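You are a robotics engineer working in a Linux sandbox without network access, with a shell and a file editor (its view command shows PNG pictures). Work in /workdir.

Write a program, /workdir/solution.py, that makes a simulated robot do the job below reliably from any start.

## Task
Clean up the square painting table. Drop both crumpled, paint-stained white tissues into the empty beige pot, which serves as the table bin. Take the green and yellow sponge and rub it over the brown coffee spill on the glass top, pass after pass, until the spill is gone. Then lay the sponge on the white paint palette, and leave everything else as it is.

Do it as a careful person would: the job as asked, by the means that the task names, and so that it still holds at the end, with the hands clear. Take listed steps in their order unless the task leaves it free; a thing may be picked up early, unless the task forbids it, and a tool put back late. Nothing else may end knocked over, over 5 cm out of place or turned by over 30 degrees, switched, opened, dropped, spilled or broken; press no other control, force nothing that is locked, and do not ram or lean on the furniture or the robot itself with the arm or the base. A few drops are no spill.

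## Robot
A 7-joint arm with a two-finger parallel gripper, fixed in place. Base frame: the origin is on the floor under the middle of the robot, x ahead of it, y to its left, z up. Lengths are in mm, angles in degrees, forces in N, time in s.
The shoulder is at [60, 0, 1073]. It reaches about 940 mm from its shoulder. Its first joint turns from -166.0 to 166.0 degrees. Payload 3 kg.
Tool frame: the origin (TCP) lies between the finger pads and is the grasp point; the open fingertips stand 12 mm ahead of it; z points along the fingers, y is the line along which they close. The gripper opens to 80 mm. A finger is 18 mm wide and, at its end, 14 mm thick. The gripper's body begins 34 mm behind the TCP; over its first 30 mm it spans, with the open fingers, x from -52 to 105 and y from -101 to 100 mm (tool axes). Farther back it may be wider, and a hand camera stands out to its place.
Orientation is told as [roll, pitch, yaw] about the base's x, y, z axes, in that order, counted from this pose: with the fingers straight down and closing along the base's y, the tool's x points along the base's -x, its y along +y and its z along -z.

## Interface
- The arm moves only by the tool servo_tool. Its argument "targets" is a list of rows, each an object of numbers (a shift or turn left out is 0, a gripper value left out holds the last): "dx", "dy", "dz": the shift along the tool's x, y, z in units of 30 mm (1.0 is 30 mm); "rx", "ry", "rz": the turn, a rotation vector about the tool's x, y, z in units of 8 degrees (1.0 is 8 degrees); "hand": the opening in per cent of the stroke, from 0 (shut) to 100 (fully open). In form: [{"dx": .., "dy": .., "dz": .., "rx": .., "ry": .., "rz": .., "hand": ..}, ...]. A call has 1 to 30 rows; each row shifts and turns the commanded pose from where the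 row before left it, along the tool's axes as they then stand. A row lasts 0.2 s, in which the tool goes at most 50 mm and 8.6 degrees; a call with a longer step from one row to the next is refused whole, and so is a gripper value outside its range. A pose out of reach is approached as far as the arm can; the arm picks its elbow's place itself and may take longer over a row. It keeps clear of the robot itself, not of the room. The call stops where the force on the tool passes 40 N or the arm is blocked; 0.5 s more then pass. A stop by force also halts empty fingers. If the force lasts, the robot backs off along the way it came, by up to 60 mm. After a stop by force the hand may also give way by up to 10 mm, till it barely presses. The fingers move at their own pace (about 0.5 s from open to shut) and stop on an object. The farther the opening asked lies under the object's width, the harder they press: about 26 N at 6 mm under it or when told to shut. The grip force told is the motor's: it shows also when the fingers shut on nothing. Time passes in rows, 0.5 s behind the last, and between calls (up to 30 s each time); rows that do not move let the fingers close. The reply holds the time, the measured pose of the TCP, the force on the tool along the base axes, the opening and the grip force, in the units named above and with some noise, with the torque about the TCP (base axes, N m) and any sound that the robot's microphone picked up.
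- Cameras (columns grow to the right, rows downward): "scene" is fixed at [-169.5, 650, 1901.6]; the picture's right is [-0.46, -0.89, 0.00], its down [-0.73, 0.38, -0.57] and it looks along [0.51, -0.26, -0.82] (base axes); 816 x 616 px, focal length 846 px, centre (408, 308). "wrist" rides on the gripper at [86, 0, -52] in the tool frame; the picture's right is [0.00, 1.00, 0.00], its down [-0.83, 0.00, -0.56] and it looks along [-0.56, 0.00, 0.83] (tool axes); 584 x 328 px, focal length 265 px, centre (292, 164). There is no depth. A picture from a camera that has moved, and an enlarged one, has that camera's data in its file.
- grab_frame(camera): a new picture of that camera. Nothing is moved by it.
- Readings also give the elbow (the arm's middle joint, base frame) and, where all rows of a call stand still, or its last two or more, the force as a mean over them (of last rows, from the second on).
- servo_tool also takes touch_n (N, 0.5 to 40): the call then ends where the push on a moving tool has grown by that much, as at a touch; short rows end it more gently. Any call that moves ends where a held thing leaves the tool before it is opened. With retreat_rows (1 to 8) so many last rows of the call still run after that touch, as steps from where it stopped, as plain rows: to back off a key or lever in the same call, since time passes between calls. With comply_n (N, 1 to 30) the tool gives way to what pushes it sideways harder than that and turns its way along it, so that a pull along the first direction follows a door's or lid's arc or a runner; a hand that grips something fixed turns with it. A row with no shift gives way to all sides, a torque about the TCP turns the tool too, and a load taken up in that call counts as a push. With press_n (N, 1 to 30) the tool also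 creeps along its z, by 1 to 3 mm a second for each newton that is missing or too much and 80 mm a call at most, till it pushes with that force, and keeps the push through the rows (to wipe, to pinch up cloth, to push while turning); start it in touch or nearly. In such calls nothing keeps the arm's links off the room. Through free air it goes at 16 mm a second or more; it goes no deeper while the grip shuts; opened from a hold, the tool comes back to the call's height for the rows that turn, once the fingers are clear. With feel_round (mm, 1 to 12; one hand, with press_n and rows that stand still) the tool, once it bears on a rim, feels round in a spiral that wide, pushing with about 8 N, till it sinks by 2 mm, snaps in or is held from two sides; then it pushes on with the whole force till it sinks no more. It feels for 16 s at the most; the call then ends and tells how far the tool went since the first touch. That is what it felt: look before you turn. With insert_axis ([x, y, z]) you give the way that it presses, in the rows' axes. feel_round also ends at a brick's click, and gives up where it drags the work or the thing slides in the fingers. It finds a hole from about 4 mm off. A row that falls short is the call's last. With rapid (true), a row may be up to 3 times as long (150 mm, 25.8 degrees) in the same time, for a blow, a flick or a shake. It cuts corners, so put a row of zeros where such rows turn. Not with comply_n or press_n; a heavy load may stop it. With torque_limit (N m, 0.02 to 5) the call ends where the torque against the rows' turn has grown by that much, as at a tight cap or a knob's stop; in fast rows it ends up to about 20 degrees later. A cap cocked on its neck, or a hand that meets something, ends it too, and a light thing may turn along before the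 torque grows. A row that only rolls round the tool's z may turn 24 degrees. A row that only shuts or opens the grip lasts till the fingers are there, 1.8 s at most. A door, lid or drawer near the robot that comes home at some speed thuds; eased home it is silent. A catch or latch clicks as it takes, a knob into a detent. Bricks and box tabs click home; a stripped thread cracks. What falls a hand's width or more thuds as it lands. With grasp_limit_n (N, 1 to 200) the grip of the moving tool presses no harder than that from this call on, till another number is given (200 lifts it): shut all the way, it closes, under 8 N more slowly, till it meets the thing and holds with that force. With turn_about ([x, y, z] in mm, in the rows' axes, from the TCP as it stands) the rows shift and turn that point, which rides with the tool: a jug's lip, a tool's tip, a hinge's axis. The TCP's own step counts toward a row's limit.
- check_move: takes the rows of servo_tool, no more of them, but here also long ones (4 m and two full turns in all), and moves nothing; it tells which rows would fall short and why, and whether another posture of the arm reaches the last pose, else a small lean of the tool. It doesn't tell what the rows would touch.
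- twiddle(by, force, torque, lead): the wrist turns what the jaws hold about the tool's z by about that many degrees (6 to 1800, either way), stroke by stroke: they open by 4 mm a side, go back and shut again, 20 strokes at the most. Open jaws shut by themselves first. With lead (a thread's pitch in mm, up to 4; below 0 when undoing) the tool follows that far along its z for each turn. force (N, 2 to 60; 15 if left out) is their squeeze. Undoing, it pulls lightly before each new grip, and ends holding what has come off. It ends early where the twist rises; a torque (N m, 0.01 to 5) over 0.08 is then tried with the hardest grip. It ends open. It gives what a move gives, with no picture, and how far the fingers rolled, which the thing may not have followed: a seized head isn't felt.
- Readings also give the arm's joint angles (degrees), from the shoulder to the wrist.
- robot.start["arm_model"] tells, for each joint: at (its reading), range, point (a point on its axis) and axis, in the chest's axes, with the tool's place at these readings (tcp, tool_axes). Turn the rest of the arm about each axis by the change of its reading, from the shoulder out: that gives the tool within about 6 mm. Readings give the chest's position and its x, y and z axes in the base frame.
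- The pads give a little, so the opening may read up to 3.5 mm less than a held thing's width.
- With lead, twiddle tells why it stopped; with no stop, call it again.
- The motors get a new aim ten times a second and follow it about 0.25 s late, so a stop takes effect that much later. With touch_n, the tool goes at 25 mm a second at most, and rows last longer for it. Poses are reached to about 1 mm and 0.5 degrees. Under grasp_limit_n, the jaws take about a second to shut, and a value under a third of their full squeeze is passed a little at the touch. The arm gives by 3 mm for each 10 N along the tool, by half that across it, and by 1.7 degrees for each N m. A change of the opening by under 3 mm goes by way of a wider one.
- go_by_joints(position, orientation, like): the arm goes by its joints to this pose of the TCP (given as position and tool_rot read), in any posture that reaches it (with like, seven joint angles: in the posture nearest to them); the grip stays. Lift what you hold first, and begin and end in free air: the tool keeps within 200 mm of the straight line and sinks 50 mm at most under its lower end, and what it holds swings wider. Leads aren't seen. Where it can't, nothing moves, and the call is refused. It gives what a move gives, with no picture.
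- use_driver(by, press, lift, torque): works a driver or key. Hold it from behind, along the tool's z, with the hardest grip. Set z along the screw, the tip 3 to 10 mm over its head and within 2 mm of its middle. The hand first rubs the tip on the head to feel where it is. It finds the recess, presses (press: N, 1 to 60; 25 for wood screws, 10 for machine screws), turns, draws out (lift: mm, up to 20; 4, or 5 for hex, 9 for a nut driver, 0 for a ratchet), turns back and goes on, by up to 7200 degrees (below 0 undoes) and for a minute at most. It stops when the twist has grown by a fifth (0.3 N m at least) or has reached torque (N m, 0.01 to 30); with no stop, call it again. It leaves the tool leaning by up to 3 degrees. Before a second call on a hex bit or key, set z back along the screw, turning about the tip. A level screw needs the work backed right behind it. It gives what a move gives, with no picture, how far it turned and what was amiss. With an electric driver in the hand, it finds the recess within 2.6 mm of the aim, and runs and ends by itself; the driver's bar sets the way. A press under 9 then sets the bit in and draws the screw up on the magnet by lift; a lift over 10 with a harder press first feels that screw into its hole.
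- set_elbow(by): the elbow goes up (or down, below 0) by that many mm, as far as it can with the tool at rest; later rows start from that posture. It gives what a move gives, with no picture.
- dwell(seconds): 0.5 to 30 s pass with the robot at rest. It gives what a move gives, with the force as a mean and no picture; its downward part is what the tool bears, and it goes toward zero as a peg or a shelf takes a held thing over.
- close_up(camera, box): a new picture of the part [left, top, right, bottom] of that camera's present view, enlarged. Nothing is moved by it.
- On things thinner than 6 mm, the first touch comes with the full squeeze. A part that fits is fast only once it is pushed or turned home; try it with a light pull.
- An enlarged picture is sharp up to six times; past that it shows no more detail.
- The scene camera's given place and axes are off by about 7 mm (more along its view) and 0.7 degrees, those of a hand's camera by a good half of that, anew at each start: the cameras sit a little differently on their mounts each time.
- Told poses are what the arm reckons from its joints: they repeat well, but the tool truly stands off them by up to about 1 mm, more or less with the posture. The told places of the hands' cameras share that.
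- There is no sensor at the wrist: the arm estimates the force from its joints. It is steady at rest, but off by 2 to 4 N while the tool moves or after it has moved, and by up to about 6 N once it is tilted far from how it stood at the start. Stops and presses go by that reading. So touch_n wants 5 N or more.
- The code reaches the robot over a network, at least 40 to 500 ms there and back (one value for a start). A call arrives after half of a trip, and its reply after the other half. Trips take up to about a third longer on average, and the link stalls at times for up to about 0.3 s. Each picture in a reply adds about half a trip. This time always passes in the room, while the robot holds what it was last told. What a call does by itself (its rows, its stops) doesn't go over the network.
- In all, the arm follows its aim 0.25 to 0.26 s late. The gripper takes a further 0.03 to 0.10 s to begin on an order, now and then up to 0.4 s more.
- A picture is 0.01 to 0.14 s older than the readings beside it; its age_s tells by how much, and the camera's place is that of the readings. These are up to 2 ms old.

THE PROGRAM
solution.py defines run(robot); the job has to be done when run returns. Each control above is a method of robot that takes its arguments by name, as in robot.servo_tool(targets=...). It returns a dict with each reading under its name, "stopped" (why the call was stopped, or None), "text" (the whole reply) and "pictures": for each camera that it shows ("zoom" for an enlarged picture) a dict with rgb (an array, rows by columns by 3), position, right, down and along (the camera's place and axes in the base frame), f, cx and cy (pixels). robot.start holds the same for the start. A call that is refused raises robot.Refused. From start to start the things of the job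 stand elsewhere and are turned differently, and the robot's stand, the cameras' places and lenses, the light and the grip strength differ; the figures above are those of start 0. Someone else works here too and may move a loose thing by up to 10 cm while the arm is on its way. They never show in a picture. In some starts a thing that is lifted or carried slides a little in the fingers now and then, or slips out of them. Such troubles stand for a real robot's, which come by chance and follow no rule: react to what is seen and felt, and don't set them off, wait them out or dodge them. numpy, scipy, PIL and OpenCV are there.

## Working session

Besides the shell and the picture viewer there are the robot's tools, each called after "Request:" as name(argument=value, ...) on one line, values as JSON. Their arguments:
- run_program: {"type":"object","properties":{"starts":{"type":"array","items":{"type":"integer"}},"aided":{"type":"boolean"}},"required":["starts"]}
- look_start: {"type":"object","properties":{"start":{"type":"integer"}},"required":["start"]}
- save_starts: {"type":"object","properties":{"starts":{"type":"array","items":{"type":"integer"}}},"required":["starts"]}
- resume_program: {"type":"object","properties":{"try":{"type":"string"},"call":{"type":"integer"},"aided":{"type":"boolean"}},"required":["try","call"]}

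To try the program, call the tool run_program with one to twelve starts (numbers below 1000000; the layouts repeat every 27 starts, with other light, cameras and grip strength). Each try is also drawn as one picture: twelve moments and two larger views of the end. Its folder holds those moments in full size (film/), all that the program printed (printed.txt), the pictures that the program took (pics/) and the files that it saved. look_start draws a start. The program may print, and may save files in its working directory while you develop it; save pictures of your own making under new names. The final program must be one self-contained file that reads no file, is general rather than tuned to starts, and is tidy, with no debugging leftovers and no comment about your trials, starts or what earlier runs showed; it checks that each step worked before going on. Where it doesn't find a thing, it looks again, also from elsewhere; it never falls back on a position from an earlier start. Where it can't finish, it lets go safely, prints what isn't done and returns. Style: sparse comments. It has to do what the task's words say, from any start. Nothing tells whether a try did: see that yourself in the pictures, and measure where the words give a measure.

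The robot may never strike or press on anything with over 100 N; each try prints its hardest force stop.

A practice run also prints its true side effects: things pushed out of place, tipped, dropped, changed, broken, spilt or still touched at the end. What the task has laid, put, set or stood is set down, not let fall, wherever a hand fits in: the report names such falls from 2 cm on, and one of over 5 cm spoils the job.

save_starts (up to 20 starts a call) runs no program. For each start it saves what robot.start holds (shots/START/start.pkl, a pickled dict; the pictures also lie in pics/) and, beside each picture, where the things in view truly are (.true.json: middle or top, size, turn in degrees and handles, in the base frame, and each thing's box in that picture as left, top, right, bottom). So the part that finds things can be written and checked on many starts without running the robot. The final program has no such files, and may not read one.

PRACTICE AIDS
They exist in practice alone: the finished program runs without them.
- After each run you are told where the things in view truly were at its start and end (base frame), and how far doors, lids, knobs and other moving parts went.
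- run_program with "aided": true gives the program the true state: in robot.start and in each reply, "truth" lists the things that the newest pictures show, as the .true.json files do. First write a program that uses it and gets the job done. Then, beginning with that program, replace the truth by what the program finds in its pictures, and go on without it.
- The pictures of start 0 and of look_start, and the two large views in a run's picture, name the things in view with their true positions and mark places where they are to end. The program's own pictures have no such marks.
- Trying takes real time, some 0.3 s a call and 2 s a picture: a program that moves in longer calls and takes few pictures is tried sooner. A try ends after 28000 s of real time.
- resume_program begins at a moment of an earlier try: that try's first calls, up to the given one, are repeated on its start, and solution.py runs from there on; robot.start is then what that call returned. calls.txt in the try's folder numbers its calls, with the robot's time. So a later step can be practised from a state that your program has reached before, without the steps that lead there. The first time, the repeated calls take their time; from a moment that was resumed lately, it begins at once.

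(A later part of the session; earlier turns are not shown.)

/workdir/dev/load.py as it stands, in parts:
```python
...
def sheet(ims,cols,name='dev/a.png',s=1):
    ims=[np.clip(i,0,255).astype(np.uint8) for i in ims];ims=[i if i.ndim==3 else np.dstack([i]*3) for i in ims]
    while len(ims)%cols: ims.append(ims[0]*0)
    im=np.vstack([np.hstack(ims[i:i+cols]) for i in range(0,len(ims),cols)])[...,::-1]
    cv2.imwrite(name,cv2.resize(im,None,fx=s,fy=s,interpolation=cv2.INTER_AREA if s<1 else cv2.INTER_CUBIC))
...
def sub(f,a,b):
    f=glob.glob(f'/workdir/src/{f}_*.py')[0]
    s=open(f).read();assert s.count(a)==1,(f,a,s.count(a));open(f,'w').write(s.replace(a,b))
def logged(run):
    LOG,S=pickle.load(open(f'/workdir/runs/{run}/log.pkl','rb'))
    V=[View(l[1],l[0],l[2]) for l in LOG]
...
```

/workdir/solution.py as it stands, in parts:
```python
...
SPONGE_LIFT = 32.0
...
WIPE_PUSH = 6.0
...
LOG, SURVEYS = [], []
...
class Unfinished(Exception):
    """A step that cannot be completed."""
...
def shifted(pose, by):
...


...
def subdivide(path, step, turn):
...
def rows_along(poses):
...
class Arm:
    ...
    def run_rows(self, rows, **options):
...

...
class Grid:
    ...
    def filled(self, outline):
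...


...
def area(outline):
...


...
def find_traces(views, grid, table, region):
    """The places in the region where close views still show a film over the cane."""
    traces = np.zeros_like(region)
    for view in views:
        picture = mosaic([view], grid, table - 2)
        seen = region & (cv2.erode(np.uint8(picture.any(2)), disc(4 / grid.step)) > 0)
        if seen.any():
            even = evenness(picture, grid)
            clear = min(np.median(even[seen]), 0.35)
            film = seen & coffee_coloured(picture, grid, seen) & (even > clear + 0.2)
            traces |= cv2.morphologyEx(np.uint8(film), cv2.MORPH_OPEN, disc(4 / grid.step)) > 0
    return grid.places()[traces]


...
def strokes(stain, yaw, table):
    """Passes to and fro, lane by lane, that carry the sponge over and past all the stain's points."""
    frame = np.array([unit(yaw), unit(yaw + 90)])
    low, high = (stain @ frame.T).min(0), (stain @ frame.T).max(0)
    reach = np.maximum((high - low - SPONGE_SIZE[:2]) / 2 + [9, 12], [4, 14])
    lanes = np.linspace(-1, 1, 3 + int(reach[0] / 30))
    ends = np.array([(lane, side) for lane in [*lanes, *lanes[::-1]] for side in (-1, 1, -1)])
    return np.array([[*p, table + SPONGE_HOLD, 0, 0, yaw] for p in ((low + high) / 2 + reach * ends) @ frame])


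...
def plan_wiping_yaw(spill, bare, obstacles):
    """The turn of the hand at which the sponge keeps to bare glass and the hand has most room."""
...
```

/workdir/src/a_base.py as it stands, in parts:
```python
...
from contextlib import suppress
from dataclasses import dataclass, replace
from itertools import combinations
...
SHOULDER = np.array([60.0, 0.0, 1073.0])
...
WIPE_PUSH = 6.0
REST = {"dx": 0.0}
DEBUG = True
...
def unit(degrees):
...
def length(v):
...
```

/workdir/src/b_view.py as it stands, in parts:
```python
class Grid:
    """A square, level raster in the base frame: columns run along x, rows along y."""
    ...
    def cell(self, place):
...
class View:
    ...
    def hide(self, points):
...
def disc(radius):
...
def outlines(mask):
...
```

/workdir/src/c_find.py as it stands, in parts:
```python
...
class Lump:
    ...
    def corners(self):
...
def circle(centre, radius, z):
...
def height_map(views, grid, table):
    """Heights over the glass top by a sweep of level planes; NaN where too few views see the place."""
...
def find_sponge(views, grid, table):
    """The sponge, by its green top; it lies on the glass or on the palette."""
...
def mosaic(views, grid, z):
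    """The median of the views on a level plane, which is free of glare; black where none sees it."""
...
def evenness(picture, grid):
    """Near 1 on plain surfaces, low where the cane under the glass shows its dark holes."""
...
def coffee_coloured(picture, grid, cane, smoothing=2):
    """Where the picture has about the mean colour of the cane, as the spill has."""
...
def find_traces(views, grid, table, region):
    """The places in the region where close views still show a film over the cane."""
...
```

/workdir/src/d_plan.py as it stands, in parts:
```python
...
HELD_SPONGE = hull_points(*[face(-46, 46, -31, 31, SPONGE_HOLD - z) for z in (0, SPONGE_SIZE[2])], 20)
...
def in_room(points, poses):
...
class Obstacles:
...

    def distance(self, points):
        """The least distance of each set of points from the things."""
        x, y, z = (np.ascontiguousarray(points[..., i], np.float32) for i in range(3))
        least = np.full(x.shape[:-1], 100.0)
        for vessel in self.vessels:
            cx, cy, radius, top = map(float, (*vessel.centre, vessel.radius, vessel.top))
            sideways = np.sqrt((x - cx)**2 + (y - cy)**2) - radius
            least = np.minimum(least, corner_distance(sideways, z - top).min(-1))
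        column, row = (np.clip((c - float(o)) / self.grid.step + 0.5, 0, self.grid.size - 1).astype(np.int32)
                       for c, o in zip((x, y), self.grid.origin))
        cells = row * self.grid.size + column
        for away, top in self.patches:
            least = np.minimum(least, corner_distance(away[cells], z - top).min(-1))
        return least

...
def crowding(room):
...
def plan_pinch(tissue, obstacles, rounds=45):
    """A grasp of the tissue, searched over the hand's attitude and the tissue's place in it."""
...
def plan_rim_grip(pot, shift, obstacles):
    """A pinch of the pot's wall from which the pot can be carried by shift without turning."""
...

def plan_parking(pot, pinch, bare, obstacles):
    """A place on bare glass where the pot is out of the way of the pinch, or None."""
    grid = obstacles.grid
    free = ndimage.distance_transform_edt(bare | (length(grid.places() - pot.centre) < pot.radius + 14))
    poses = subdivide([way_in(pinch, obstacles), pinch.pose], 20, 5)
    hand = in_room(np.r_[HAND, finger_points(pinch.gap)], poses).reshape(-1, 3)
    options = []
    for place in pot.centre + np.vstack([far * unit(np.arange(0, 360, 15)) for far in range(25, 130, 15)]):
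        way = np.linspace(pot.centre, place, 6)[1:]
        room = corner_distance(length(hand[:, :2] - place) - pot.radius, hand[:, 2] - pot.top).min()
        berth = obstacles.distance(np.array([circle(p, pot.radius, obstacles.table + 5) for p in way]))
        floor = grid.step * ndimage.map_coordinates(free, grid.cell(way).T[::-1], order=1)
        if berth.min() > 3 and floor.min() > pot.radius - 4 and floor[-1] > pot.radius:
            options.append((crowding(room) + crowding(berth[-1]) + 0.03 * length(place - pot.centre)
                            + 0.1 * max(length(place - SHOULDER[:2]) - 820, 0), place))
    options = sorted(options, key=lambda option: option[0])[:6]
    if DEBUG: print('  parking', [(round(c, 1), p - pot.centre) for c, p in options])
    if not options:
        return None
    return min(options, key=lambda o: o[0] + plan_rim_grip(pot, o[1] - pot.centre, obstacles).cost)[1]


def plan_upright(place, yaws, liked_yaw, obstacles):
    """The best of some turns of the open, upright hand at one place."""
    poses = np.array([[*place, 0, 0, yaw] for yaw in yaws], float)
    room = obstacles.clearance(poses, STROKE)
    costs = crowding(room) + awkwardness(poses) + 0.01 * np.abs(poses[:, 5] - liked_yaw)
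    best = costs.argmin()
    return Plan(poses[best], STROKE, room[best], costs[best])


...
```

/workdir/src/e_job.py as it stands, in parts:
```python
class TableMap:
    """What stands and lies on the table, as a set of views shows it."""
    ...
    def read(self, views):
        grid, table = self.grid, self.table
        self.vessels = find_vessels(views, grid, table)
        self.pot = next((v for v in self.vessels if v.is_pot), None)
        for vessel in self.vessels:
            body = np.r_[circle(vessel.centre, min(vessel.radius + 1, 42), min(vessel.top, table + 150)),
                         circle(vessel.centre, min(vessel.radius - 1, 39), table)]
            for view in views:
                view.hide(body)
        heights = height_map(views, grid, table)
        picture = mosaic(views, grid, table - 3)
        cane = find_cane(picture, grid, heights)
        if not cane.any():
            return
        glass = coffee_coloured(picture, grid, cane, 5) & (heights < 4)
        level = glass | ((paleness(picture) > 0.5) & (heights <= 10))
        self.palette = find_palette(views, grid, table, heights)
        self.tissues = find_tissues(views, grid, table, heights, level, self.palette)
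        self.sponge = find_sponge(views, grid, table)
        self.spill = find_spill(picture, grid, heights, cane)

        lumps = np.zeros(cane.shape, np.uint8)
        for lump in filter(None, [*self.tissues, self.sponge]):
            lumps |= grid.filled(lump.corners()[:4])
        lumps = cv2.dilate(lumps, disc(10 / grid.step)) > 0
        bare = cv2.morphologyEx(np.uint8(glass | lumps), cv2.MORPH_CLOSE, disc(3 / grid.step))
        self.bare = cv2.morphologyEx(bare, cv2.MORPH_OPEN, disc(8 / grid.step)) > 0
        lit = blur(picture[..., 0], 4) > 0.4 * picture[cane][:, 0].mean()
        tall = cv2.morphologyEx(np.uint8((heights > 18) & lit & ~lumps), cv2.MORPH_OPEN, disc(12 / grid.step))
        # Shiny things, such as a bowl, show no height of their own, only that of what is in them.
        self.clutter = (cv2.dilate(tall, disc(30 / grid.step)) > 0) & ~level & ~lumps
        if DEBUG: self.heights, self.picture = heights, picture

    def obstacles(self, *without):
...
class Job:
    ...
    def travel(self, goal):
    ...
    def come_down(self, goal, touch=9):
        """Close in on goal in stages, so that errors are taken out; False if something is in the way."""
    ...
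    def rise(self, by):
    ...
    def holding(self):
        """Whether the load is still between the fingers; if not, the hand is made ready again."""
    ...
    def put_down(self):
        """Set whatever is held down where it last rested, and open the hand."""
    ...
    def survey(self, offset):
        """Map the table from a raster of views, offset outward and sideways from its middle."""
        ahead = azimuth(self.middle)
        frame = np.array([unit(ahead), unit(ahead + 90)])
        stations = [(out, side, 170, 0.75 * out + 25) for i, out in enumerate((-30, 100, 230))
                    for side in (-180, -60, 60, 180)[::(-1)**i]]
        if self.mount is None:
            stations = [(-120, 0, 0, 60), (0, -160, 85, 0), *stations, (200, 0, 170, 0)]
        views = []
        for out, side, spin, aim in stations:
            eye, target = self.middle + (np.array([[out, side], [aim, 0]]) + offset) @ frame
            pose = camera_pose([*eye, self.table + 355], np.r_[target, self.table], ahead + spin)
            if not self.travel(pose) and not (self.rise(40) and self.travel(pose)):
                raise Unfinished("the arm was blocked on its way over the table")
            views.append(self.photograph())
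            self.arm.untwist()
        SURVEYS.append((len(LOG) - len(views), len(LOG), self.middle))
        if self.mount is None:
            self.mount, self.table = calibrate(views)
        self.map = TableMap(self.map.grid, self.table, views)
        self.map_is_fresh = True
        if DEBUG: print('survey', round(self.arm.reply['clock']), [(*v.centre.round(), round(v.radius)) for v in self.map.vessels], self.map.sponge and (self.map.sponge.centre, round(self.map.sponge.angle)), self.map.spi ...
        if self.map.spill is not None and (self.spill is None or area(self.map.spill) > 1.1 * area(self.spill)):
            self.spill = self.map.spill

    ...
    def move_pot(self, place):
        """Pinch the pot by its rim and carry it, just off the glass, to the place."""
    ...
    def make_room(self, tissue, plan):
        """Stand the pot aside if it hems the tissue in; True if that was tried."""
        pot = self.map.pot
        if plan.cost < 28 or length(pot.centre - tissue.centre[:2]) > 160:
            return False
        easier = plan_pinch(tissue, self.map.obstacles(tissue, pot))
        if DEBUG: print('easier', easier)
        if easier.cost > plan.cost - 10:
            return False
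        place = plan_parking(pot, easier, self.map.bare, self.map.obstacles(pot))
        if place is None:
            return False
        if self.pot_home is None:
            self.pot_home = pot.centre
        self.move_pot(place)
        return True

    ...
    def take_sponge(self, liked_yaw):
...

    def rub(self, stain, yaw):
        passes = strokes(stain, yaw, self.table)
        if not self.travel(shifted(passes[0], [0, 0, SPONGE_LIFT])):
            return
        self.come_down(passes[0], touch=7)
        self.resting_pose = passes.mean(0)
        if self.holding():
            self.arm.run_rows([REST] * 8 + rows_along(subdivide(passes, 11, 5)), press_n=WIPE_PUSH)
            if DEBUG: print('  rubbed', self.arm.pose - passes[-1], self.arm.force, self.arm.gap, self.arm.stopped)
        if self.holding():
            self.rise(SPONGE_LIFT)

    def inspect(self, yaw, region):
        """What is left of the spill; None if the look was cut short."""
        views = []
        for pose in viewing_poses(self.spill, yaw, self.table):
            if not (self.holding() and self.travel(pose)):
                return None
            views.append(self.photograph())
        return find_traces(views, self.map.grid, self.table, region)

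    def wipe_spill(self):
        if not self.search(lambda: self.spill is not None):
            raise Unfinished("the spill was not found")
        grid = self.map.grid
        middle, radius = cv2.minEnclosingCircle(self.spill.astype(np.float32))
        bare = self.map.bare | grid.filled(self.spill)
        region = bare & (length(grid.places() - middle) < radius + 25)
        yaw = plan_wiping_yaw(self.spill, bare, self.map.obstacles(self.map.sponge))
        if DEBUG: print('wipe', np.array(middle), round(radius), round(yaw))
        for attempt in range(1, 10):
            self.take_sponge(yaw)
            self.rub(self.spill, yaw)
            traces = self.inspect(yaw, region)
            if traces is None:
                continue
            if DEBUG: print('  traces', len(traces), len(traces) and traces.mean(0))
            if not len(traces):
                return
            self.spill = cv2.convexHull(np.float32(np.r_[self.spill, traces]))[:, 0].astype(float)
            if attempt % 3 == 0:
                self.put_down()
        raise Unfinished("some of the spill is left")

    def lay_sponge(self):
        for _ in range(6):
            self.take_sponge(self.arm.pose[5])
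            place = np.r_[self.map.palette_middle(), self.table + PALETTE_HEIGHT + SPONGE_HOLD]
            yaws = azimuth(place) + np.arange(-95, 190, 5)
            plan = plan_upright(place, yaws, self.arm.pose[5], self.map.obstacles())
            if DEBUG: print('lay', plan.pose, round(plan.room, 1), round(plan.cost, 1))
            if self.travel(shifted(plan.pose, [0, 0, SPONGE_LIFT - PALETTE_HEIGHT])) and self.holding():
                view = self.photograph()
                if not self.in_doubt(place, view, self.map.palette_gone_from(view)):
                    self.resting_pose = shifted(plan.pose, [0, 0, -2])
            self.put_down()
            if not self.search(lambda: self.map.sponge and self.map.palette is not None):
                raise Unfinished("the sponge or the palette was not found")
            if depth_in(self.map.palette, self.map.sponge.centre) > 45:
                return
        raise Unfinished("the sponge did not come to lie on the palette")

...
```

View /workdir/runs/009_start9/film.png

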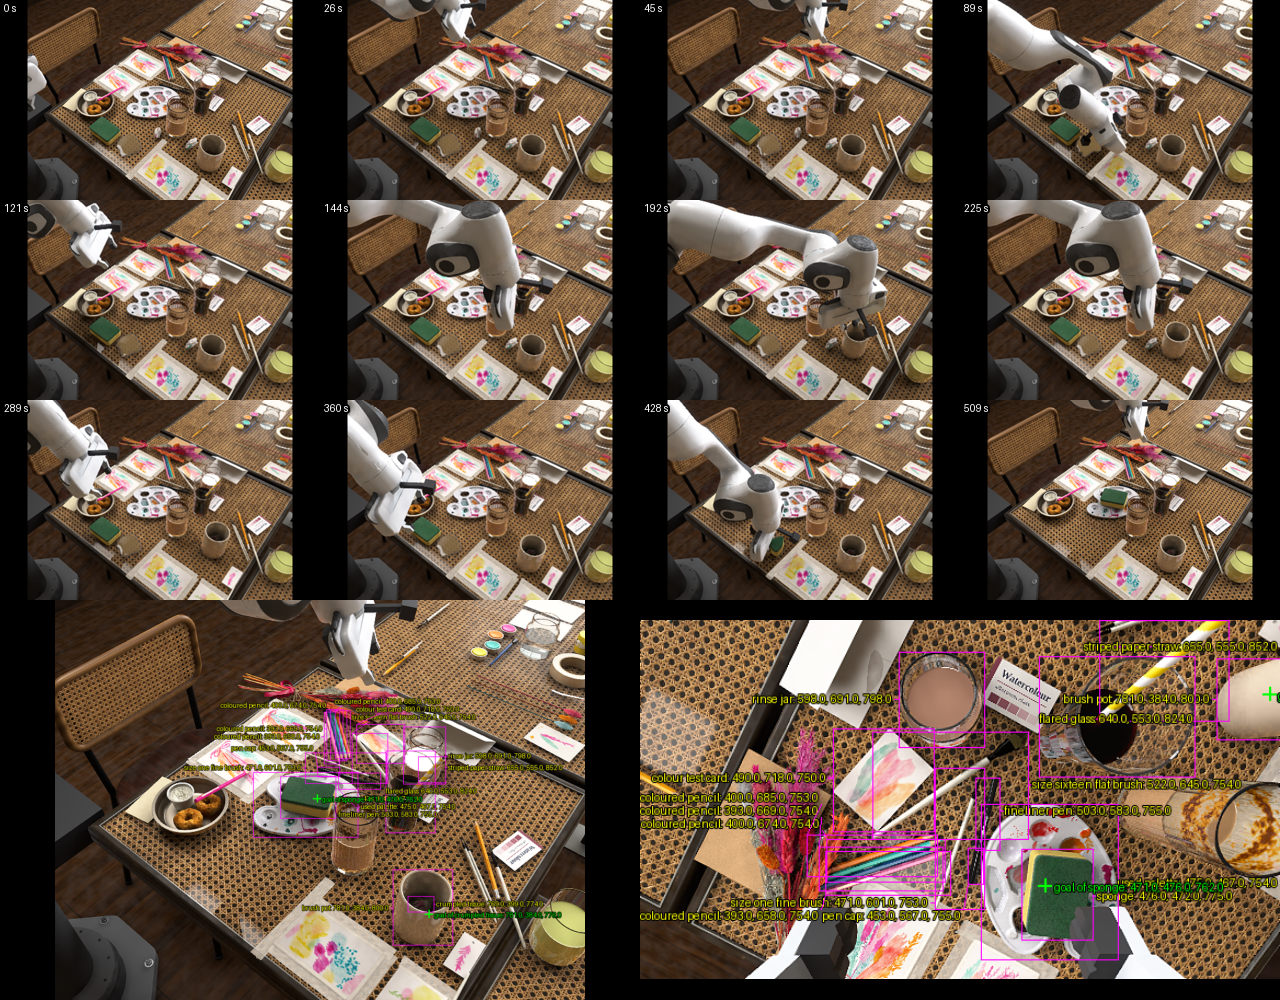

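```bash
cd /workdir; ls runs/009_start9 runs/009_start9/film; grep -E "parking|easier|pinch" runs/009_start9/printed.txt | cut -c1-250; du -sh runs; df -h . | tail -1
```

```text
runs/009_start9:
calls.txt
film
film.png
log.pkl
pics
printed.txt
solution.py

runs/009_start9/film:
00_0s.png
01_26s.png
02_45s.png
03_89s.png
04_121s.png
05_144s.png
06_192s.png
07_225s.png
08_289s.png
09_360s.png
10_428s.png
11_509s.png
pinch [581.2 357.2 768.5  14.2  26.1  60.8] 14.5 6.1 [-0.6 -1.1  5.7]
pinch [706.  395.7 769.4   3.3  -2.2 131.6] -1.6 60.0 [0.  6.4 5.4]
easier Plan(pose=array([704.9, 390.8, 768.3, -13.5,  21.9, 121.1]), gap=65.52317022344155, room=21.61783218383789, cost=3.625063339257111)
  parking [(358.1, array([-14.2,  53.1])), (374.4, array([ 0., 25.])), (376.2, array([ 0., 40.])), (383.6, array([-21.7, -12.5])), (388.5, array([-6.5, 24.1])), (392.6, array([-10.4,  38.6]))]
pinch [699.8 383.1 769.3  -2.9  33.1  94.9] 8.8 14.0 [-4.1 -2.5  9.2]
475M	runs
/dev/vda        252G  2.1G   80G   3% /
```

```bash
cd /workdir && python3 - <<'E'
exec(open('/workdir/dev/load.py').read())
sub('e','''        self.sponge = find_sponge(views, grid, table)
''','')
sub('e','''        heights = height_map(views, grid, table)
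''','''        self.sponge = find_sponge(views, grid, table)
        if self.sponge:
            for view in views:
                view.hide(replace(self.sponge, half=self.sponge.half + [2, 2, 0]).corners())
        heights = height_map(views, grid, table)
''')
E
cat > dev/t15.py <<'E'
exec(open('dev/load.py').read())
ims=[]
for a in sys.argv[1:]:
    r,k=a.split(':')
    V,L,S,G,z=logged(r);a,b,_=S[int(k)];print(r,k)
    M=TableMap(G,z,V[a:b]);pickle.dump(M,open(f'dev/map_{r}_{k}.pkl','wb'))
    im=np.ascontiguousarray(M.picture.astype(np.uint8))
    cv2.drawContours(im,cv2.findContours(np.uint8(M.bare),cv2.RETR_LIST,1)[0],-1,(0,255,0));cv2.drawContours(im,outlines(M.clutter),-1,(255,0,0))
    for o in (M.spill,M.palette):
        if o is not None: cv2.polylines(im,[G.cell(o).astype(np.int32)],True,(0,255,255))
    for x in M.tissues: cv2.ellipse(im,(G.cell(x.centre),x.half[:2]*2/G.step,x.angle),(0,0,255))
    ims.append(np.vstack([im[::-1],cv2.applyColorMap((np.clip(np.nan_to_num(M.heights,nan=-8)+8,0,50)*5).astype(np.uint8),cv2.COLORMAP_TURBO)[::-1,:,::-1]]))
sheet(ims,len(ims))
E
python3 dev/t15.py 009_start9:1 009_start1:2 009_start1:3
```

```text
009_start9 1
   cand [701.6 391.3] [72.2 21.8 11.6] 0.77 top 24 open 0.82
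009_start1 2
009_start1 3
```

View /workdir/dev/a.png

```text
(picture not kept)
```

```bash
cd /workdir && python3 - <<'E'
exec(open('/workdir/dev/load.py').read())
sub('e','''        stations = [(out, side, 170, 0.75 * out + 25) for i, out in enumerate((-30, 100, 230))
                    for side in (-180, -60, 60, 180)[::(-1)**i]]
''','''        stations = [(out, side, 170, aim) for out, aim, sides in SURVEY_ROWS for side in sides]
''')
sub('a','REST = {','''# Each row of views: how far out from the table's middle the camera stands and aims, and how far aside.
SURVEY_ROWS = [(-70, -150, (130, 0, -130)), (-30, 0, (-180, -60, 60, 180)), (100, 100, (180, 60, -60, -180)),
               (230, 200, (-180, -60, 60, 180)), (330, 370, (70, -70, -210))]
REST = {''')
sub('e','(0, -160, 85, 0)','(0, 150, 85, 0)')
sub('e','''        glass = coffee_coloured(picture, grid, cane, 5) & (heights < 4)
''','''        raised = cv2.morphologyEx(np.uint8((heights >= 4) & (heights < 40)), cv2.MORPH_OPEN, disc(2)) > 0
        glass = coffee_coloured(picture, grid, cane, 5) & ~raised
''')
sub('e','''        bare = cv2.morphologyEx(np.uint8(glass | lumps), cv2.MORPH_CLOSE, disc(3 / grid.step))
''','''        bare = cv2.morphologyEx(np.uint8(glass | lumps), cv2.MORPH_CLOSE, disc(4.5 / grid.step))
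''')
s=open('/workdir/src/d_plan.py').read()
a,b=s.index('def plan_parking'),s.index('def plan_upright')
s=s[:a]+'''def plan_parking(pot, tissue, bare, obstacles):
    """A place on bare glass where the pot leaves room to pinch the tissue, and its cost; or None."""
    grid = obstacles.grid
    free = ndimage.distance_transform_edt(bare | (length(grid.places() - pot.centre) < pot.radius + 20))
    options = []
    for place in pot.centre + np.vstack([far * unit(np.arange(0, 360, 15)) for far in range(25, 130, 15)]):
        way = np.linspace(pot.centre, place, 6)[1:]
        berth = obstacles.distance(np.array([circle(p, pot.radius, obstacles.table + 5) for p in way]))
        apart = length(way - tissue.centre[:2])
        floor = grid.step * ndimage.map_coordinates(free, grid.cell(way).T[::-1], order=1)
        if (berth.min() > 4 and floor.min() > pot.radius - 8 and floor[-1] > pot.radius - 3
                and apart.min() > min(pot.radius + 30, length(pot.centre - tissue.centre[:2]) - 2)):
            options.append((crowding(berth[-1]) - 0.2 * apart[-1] + 0.05 * length(place - pot.centre)
                            + 0.1 * max(length(place - SHOULDER[:2]) - 840, 0), place))
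    places = []
    for _, place in sorted(options, key=lambda option: option[0]):
        if len(places) < 5 and all(length(place - other) > 24 for other in places):
            places.append(place)

    def cost(place):
        pinch = plan_pinch(tissue, obstacles.with_vessel(replace(pot, centre=place)), 28)
        grip = plan_rim_grip(pot, place - pot.centre, obstacles)
        if DEBUG: print('  parking', place - pot.centre, round(pinch.cost, 1), round(grip.cost, 1))
        return pinch.cost + 0.5 * grip.cost + 0.02 * length(place - pot.centre)

    return min(((place, cost(place)) for place in places), key=lambda pair: pair[1], default=None)


'''+s[b:]
open('/workdir/src/d_plan.py','w').write(s)
sub('d','''    def distance(self, points):''','''    def with_vessel(self, vessel):
        more = copy(self)
        more.vessels = [*self.vessels, vessel]
        return more

    def distance(self, points):''')
sub('a','from dataclasses','from copy import copy\nfrom dataclasses')
sub('e','''        place = plan_parking(pot, easier, self.map.bare, self.map.obstacles(pot))
        if place is None:
            return False
''','''        parking = plan_parking(pot, tissue, self.map.bare, self.map.obstacles(tissue, pot))
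        if parking is None or parking[1] > plan.cost:
            return False
''')
sub('e','''        self.move_pot(place)
        return True''','''        self.move_pot(parking[0])
        return True''')
E
cat > dev/t16.py <<'E'
exec(open('dev/load.py').read())
ims=[]
def show(v,pose,c,z):
    G=Grid(c,90,1.5);v.hide(in_room(1.1*HELD_SPONGE,pose))
    reg=(length(G.places()-c)<70)&(np.abs(G.places()-c).max(2)<62)
    T=find_traces([v],G,z,reg);P=mosaic([v],G,z-2);e=evenness(P,G);seen=reg&(cv2.erode(np.uint8(P.any(2)),disc(3))>0)
    print(len(T),np.percentile(e[seen],[50,90,99]) if seen.any() else None)
    im=np.dstack([e*255]*3);
    for p in G.cell(T).round().astype(int): im[p[1],p[0]]=255,0,0
    ims.append(np.vstack([P,im]))
V,L,S,G,z=logged('007_start0')
for i in (19,20,21,22,23,25): show(V[i],L[i][0],np.array([482,366.]),z)
V,L,S,G,z=logged('009_start1')
for i in range(S[2][1]+1,S[3][0]-1): show(V[i],L[i][0],np.array([532,264.]),z)
sheet(ims,6,s=2)
E
python3 dev/t16.py
```

```text
871 [0.7  0.9  0.92]
1392 [0.48 0.89 0.93]
173 [0.27 0.54 0.67]
0 [0.35 0.41 0.63]
139 [0.26 0.44 0.49]
0 [0.24 0.27 0.4 ]
0 [0.34 0.36 0.38]
0 [0.34 0.35 0.37]
0 [0.33 0.35 0.37]
0 [0.34 0.35 0.37]
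0 [0.33 0.35 0.38]
```

View /workdir/dev/a.png

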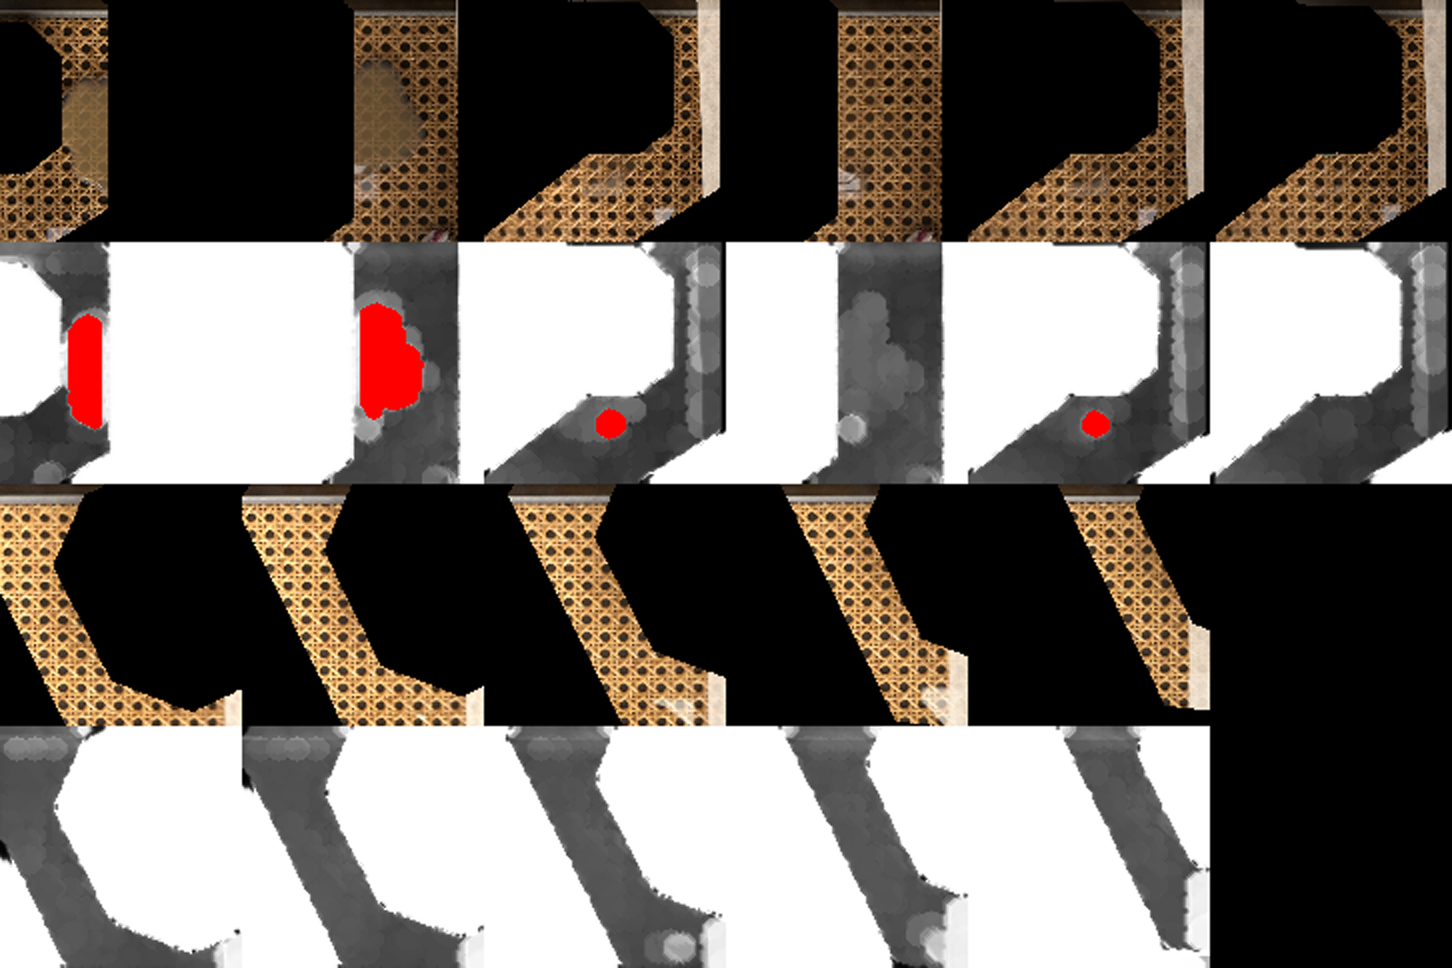

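```bash
cd /workdir && python3 - <<'E'
exec(open('/workdir/dev/load.py').read())
sub('c','clear = min(np.median(even[seen]), 0.35)','clear = min(np.percentile(even[seen], 30), 0.38)')
sub('c','(even > clear + 0.2)','(even > clear + 0.12)')
sub('d','for lane in [*lanes, *lanes[::-1]] for','for lane in 2 * [*lanes, *lanes[::-1]] for')
s=open('/workdir/src/e_job.py').read()
a,b=s.index('        middle, radius = cv2.minEnclosingCircle'),s.index('    def lay_sponge')
s=s[:a]+'''        stained = grid.filled(self.spill)
        bare = self.map.bare | stained
        inland = cv2.erode(np.uint8(bare), disc(20 / grid.step))
        region = stained | (inland & cv2.dilate(np.uint8(stained), disc(40 / grid.step)) > 0)
        yaw = plan_wiping_yaw(self.spill, bare, self.map.obstacles(self.map.sponge))
        if DEBUG: print('wipe', self.spill.mean(0), area(self.spill), round(yaw))
        left = []
        for _ in range(12):
            self.take_sponge(yaw)
            traces = self.inspect(yaw, region) if self.rub(yaw) else None
            if traces is None:
                continue
            if not len(traces):
                return
            if DEBUG: print('TRACES', len(traces), traces.mean(0))
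            left.append(len(traces) * grid.step**2)
            if len(left) > 2 and 0.6 * left[-2] < left[-1] < 0.15 * area(self.spill):
                print("Not certain: a faint mark, perhaps a reflection, stays where the spill was.")
                return
            self.spill = cv2.convexHull(np.float32(np.r_[self.spill, traces]))[:, 0].astype(float)
            if len(left) % 2 == 0:
                self.put_down()
        raise Unfinished("some of the spill is left")

'''+s[b:]
a,b=s.index('    def rub('),s.index('    def inspect')
s=s[:a]+'''    def rub(self, yaw):
        """One round of passes over the spill; False if it was cut short."""
        passes = strokes(self.spill, yaw, self.table)
        if not self.travel(shifted(passes[0], [0, 0, SPONGE_LIFT])):
            return False
        self.come_down(passes[0], touch=7)
        if not self.holding():
            return False
        done = self.arm.run_rows([REST] * 8 + rows_along(subdivide(passes, 11, 5)), press_n=WIPE_PUSH)
        if DEBUG: print('  rubbed', self.arm.pose - passes[-1], self.arm.force, self.arm.gap, self.arm.stopped)
        return self.holding() and self.rise(SPONGE_LIFT) and done

'''+s[b:]
open('/workdir/src/e_job.py','w').write(s)
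E
cat > dev/wrap.py <<'E'
import pickle, builtins
_dbg=open('dbg.txt','w')
def print(*a):
    builtins.print(len(LOG),*a,file=_dbg,flush=True)
    if str(a[0])[:1].isupper(): builtins.print(*a)
_run=run
def run(robot):
    try: _run(robot)
    finally: pickle.dump((LOG,SURVEYS),open('log.pkl','wb'))
E
cat src/*.py dev/wrap.py > solution.py; python3 -m pyflakes solution.py 2>&1 | head
```

```text
python3.13: No module named pyflakes
```

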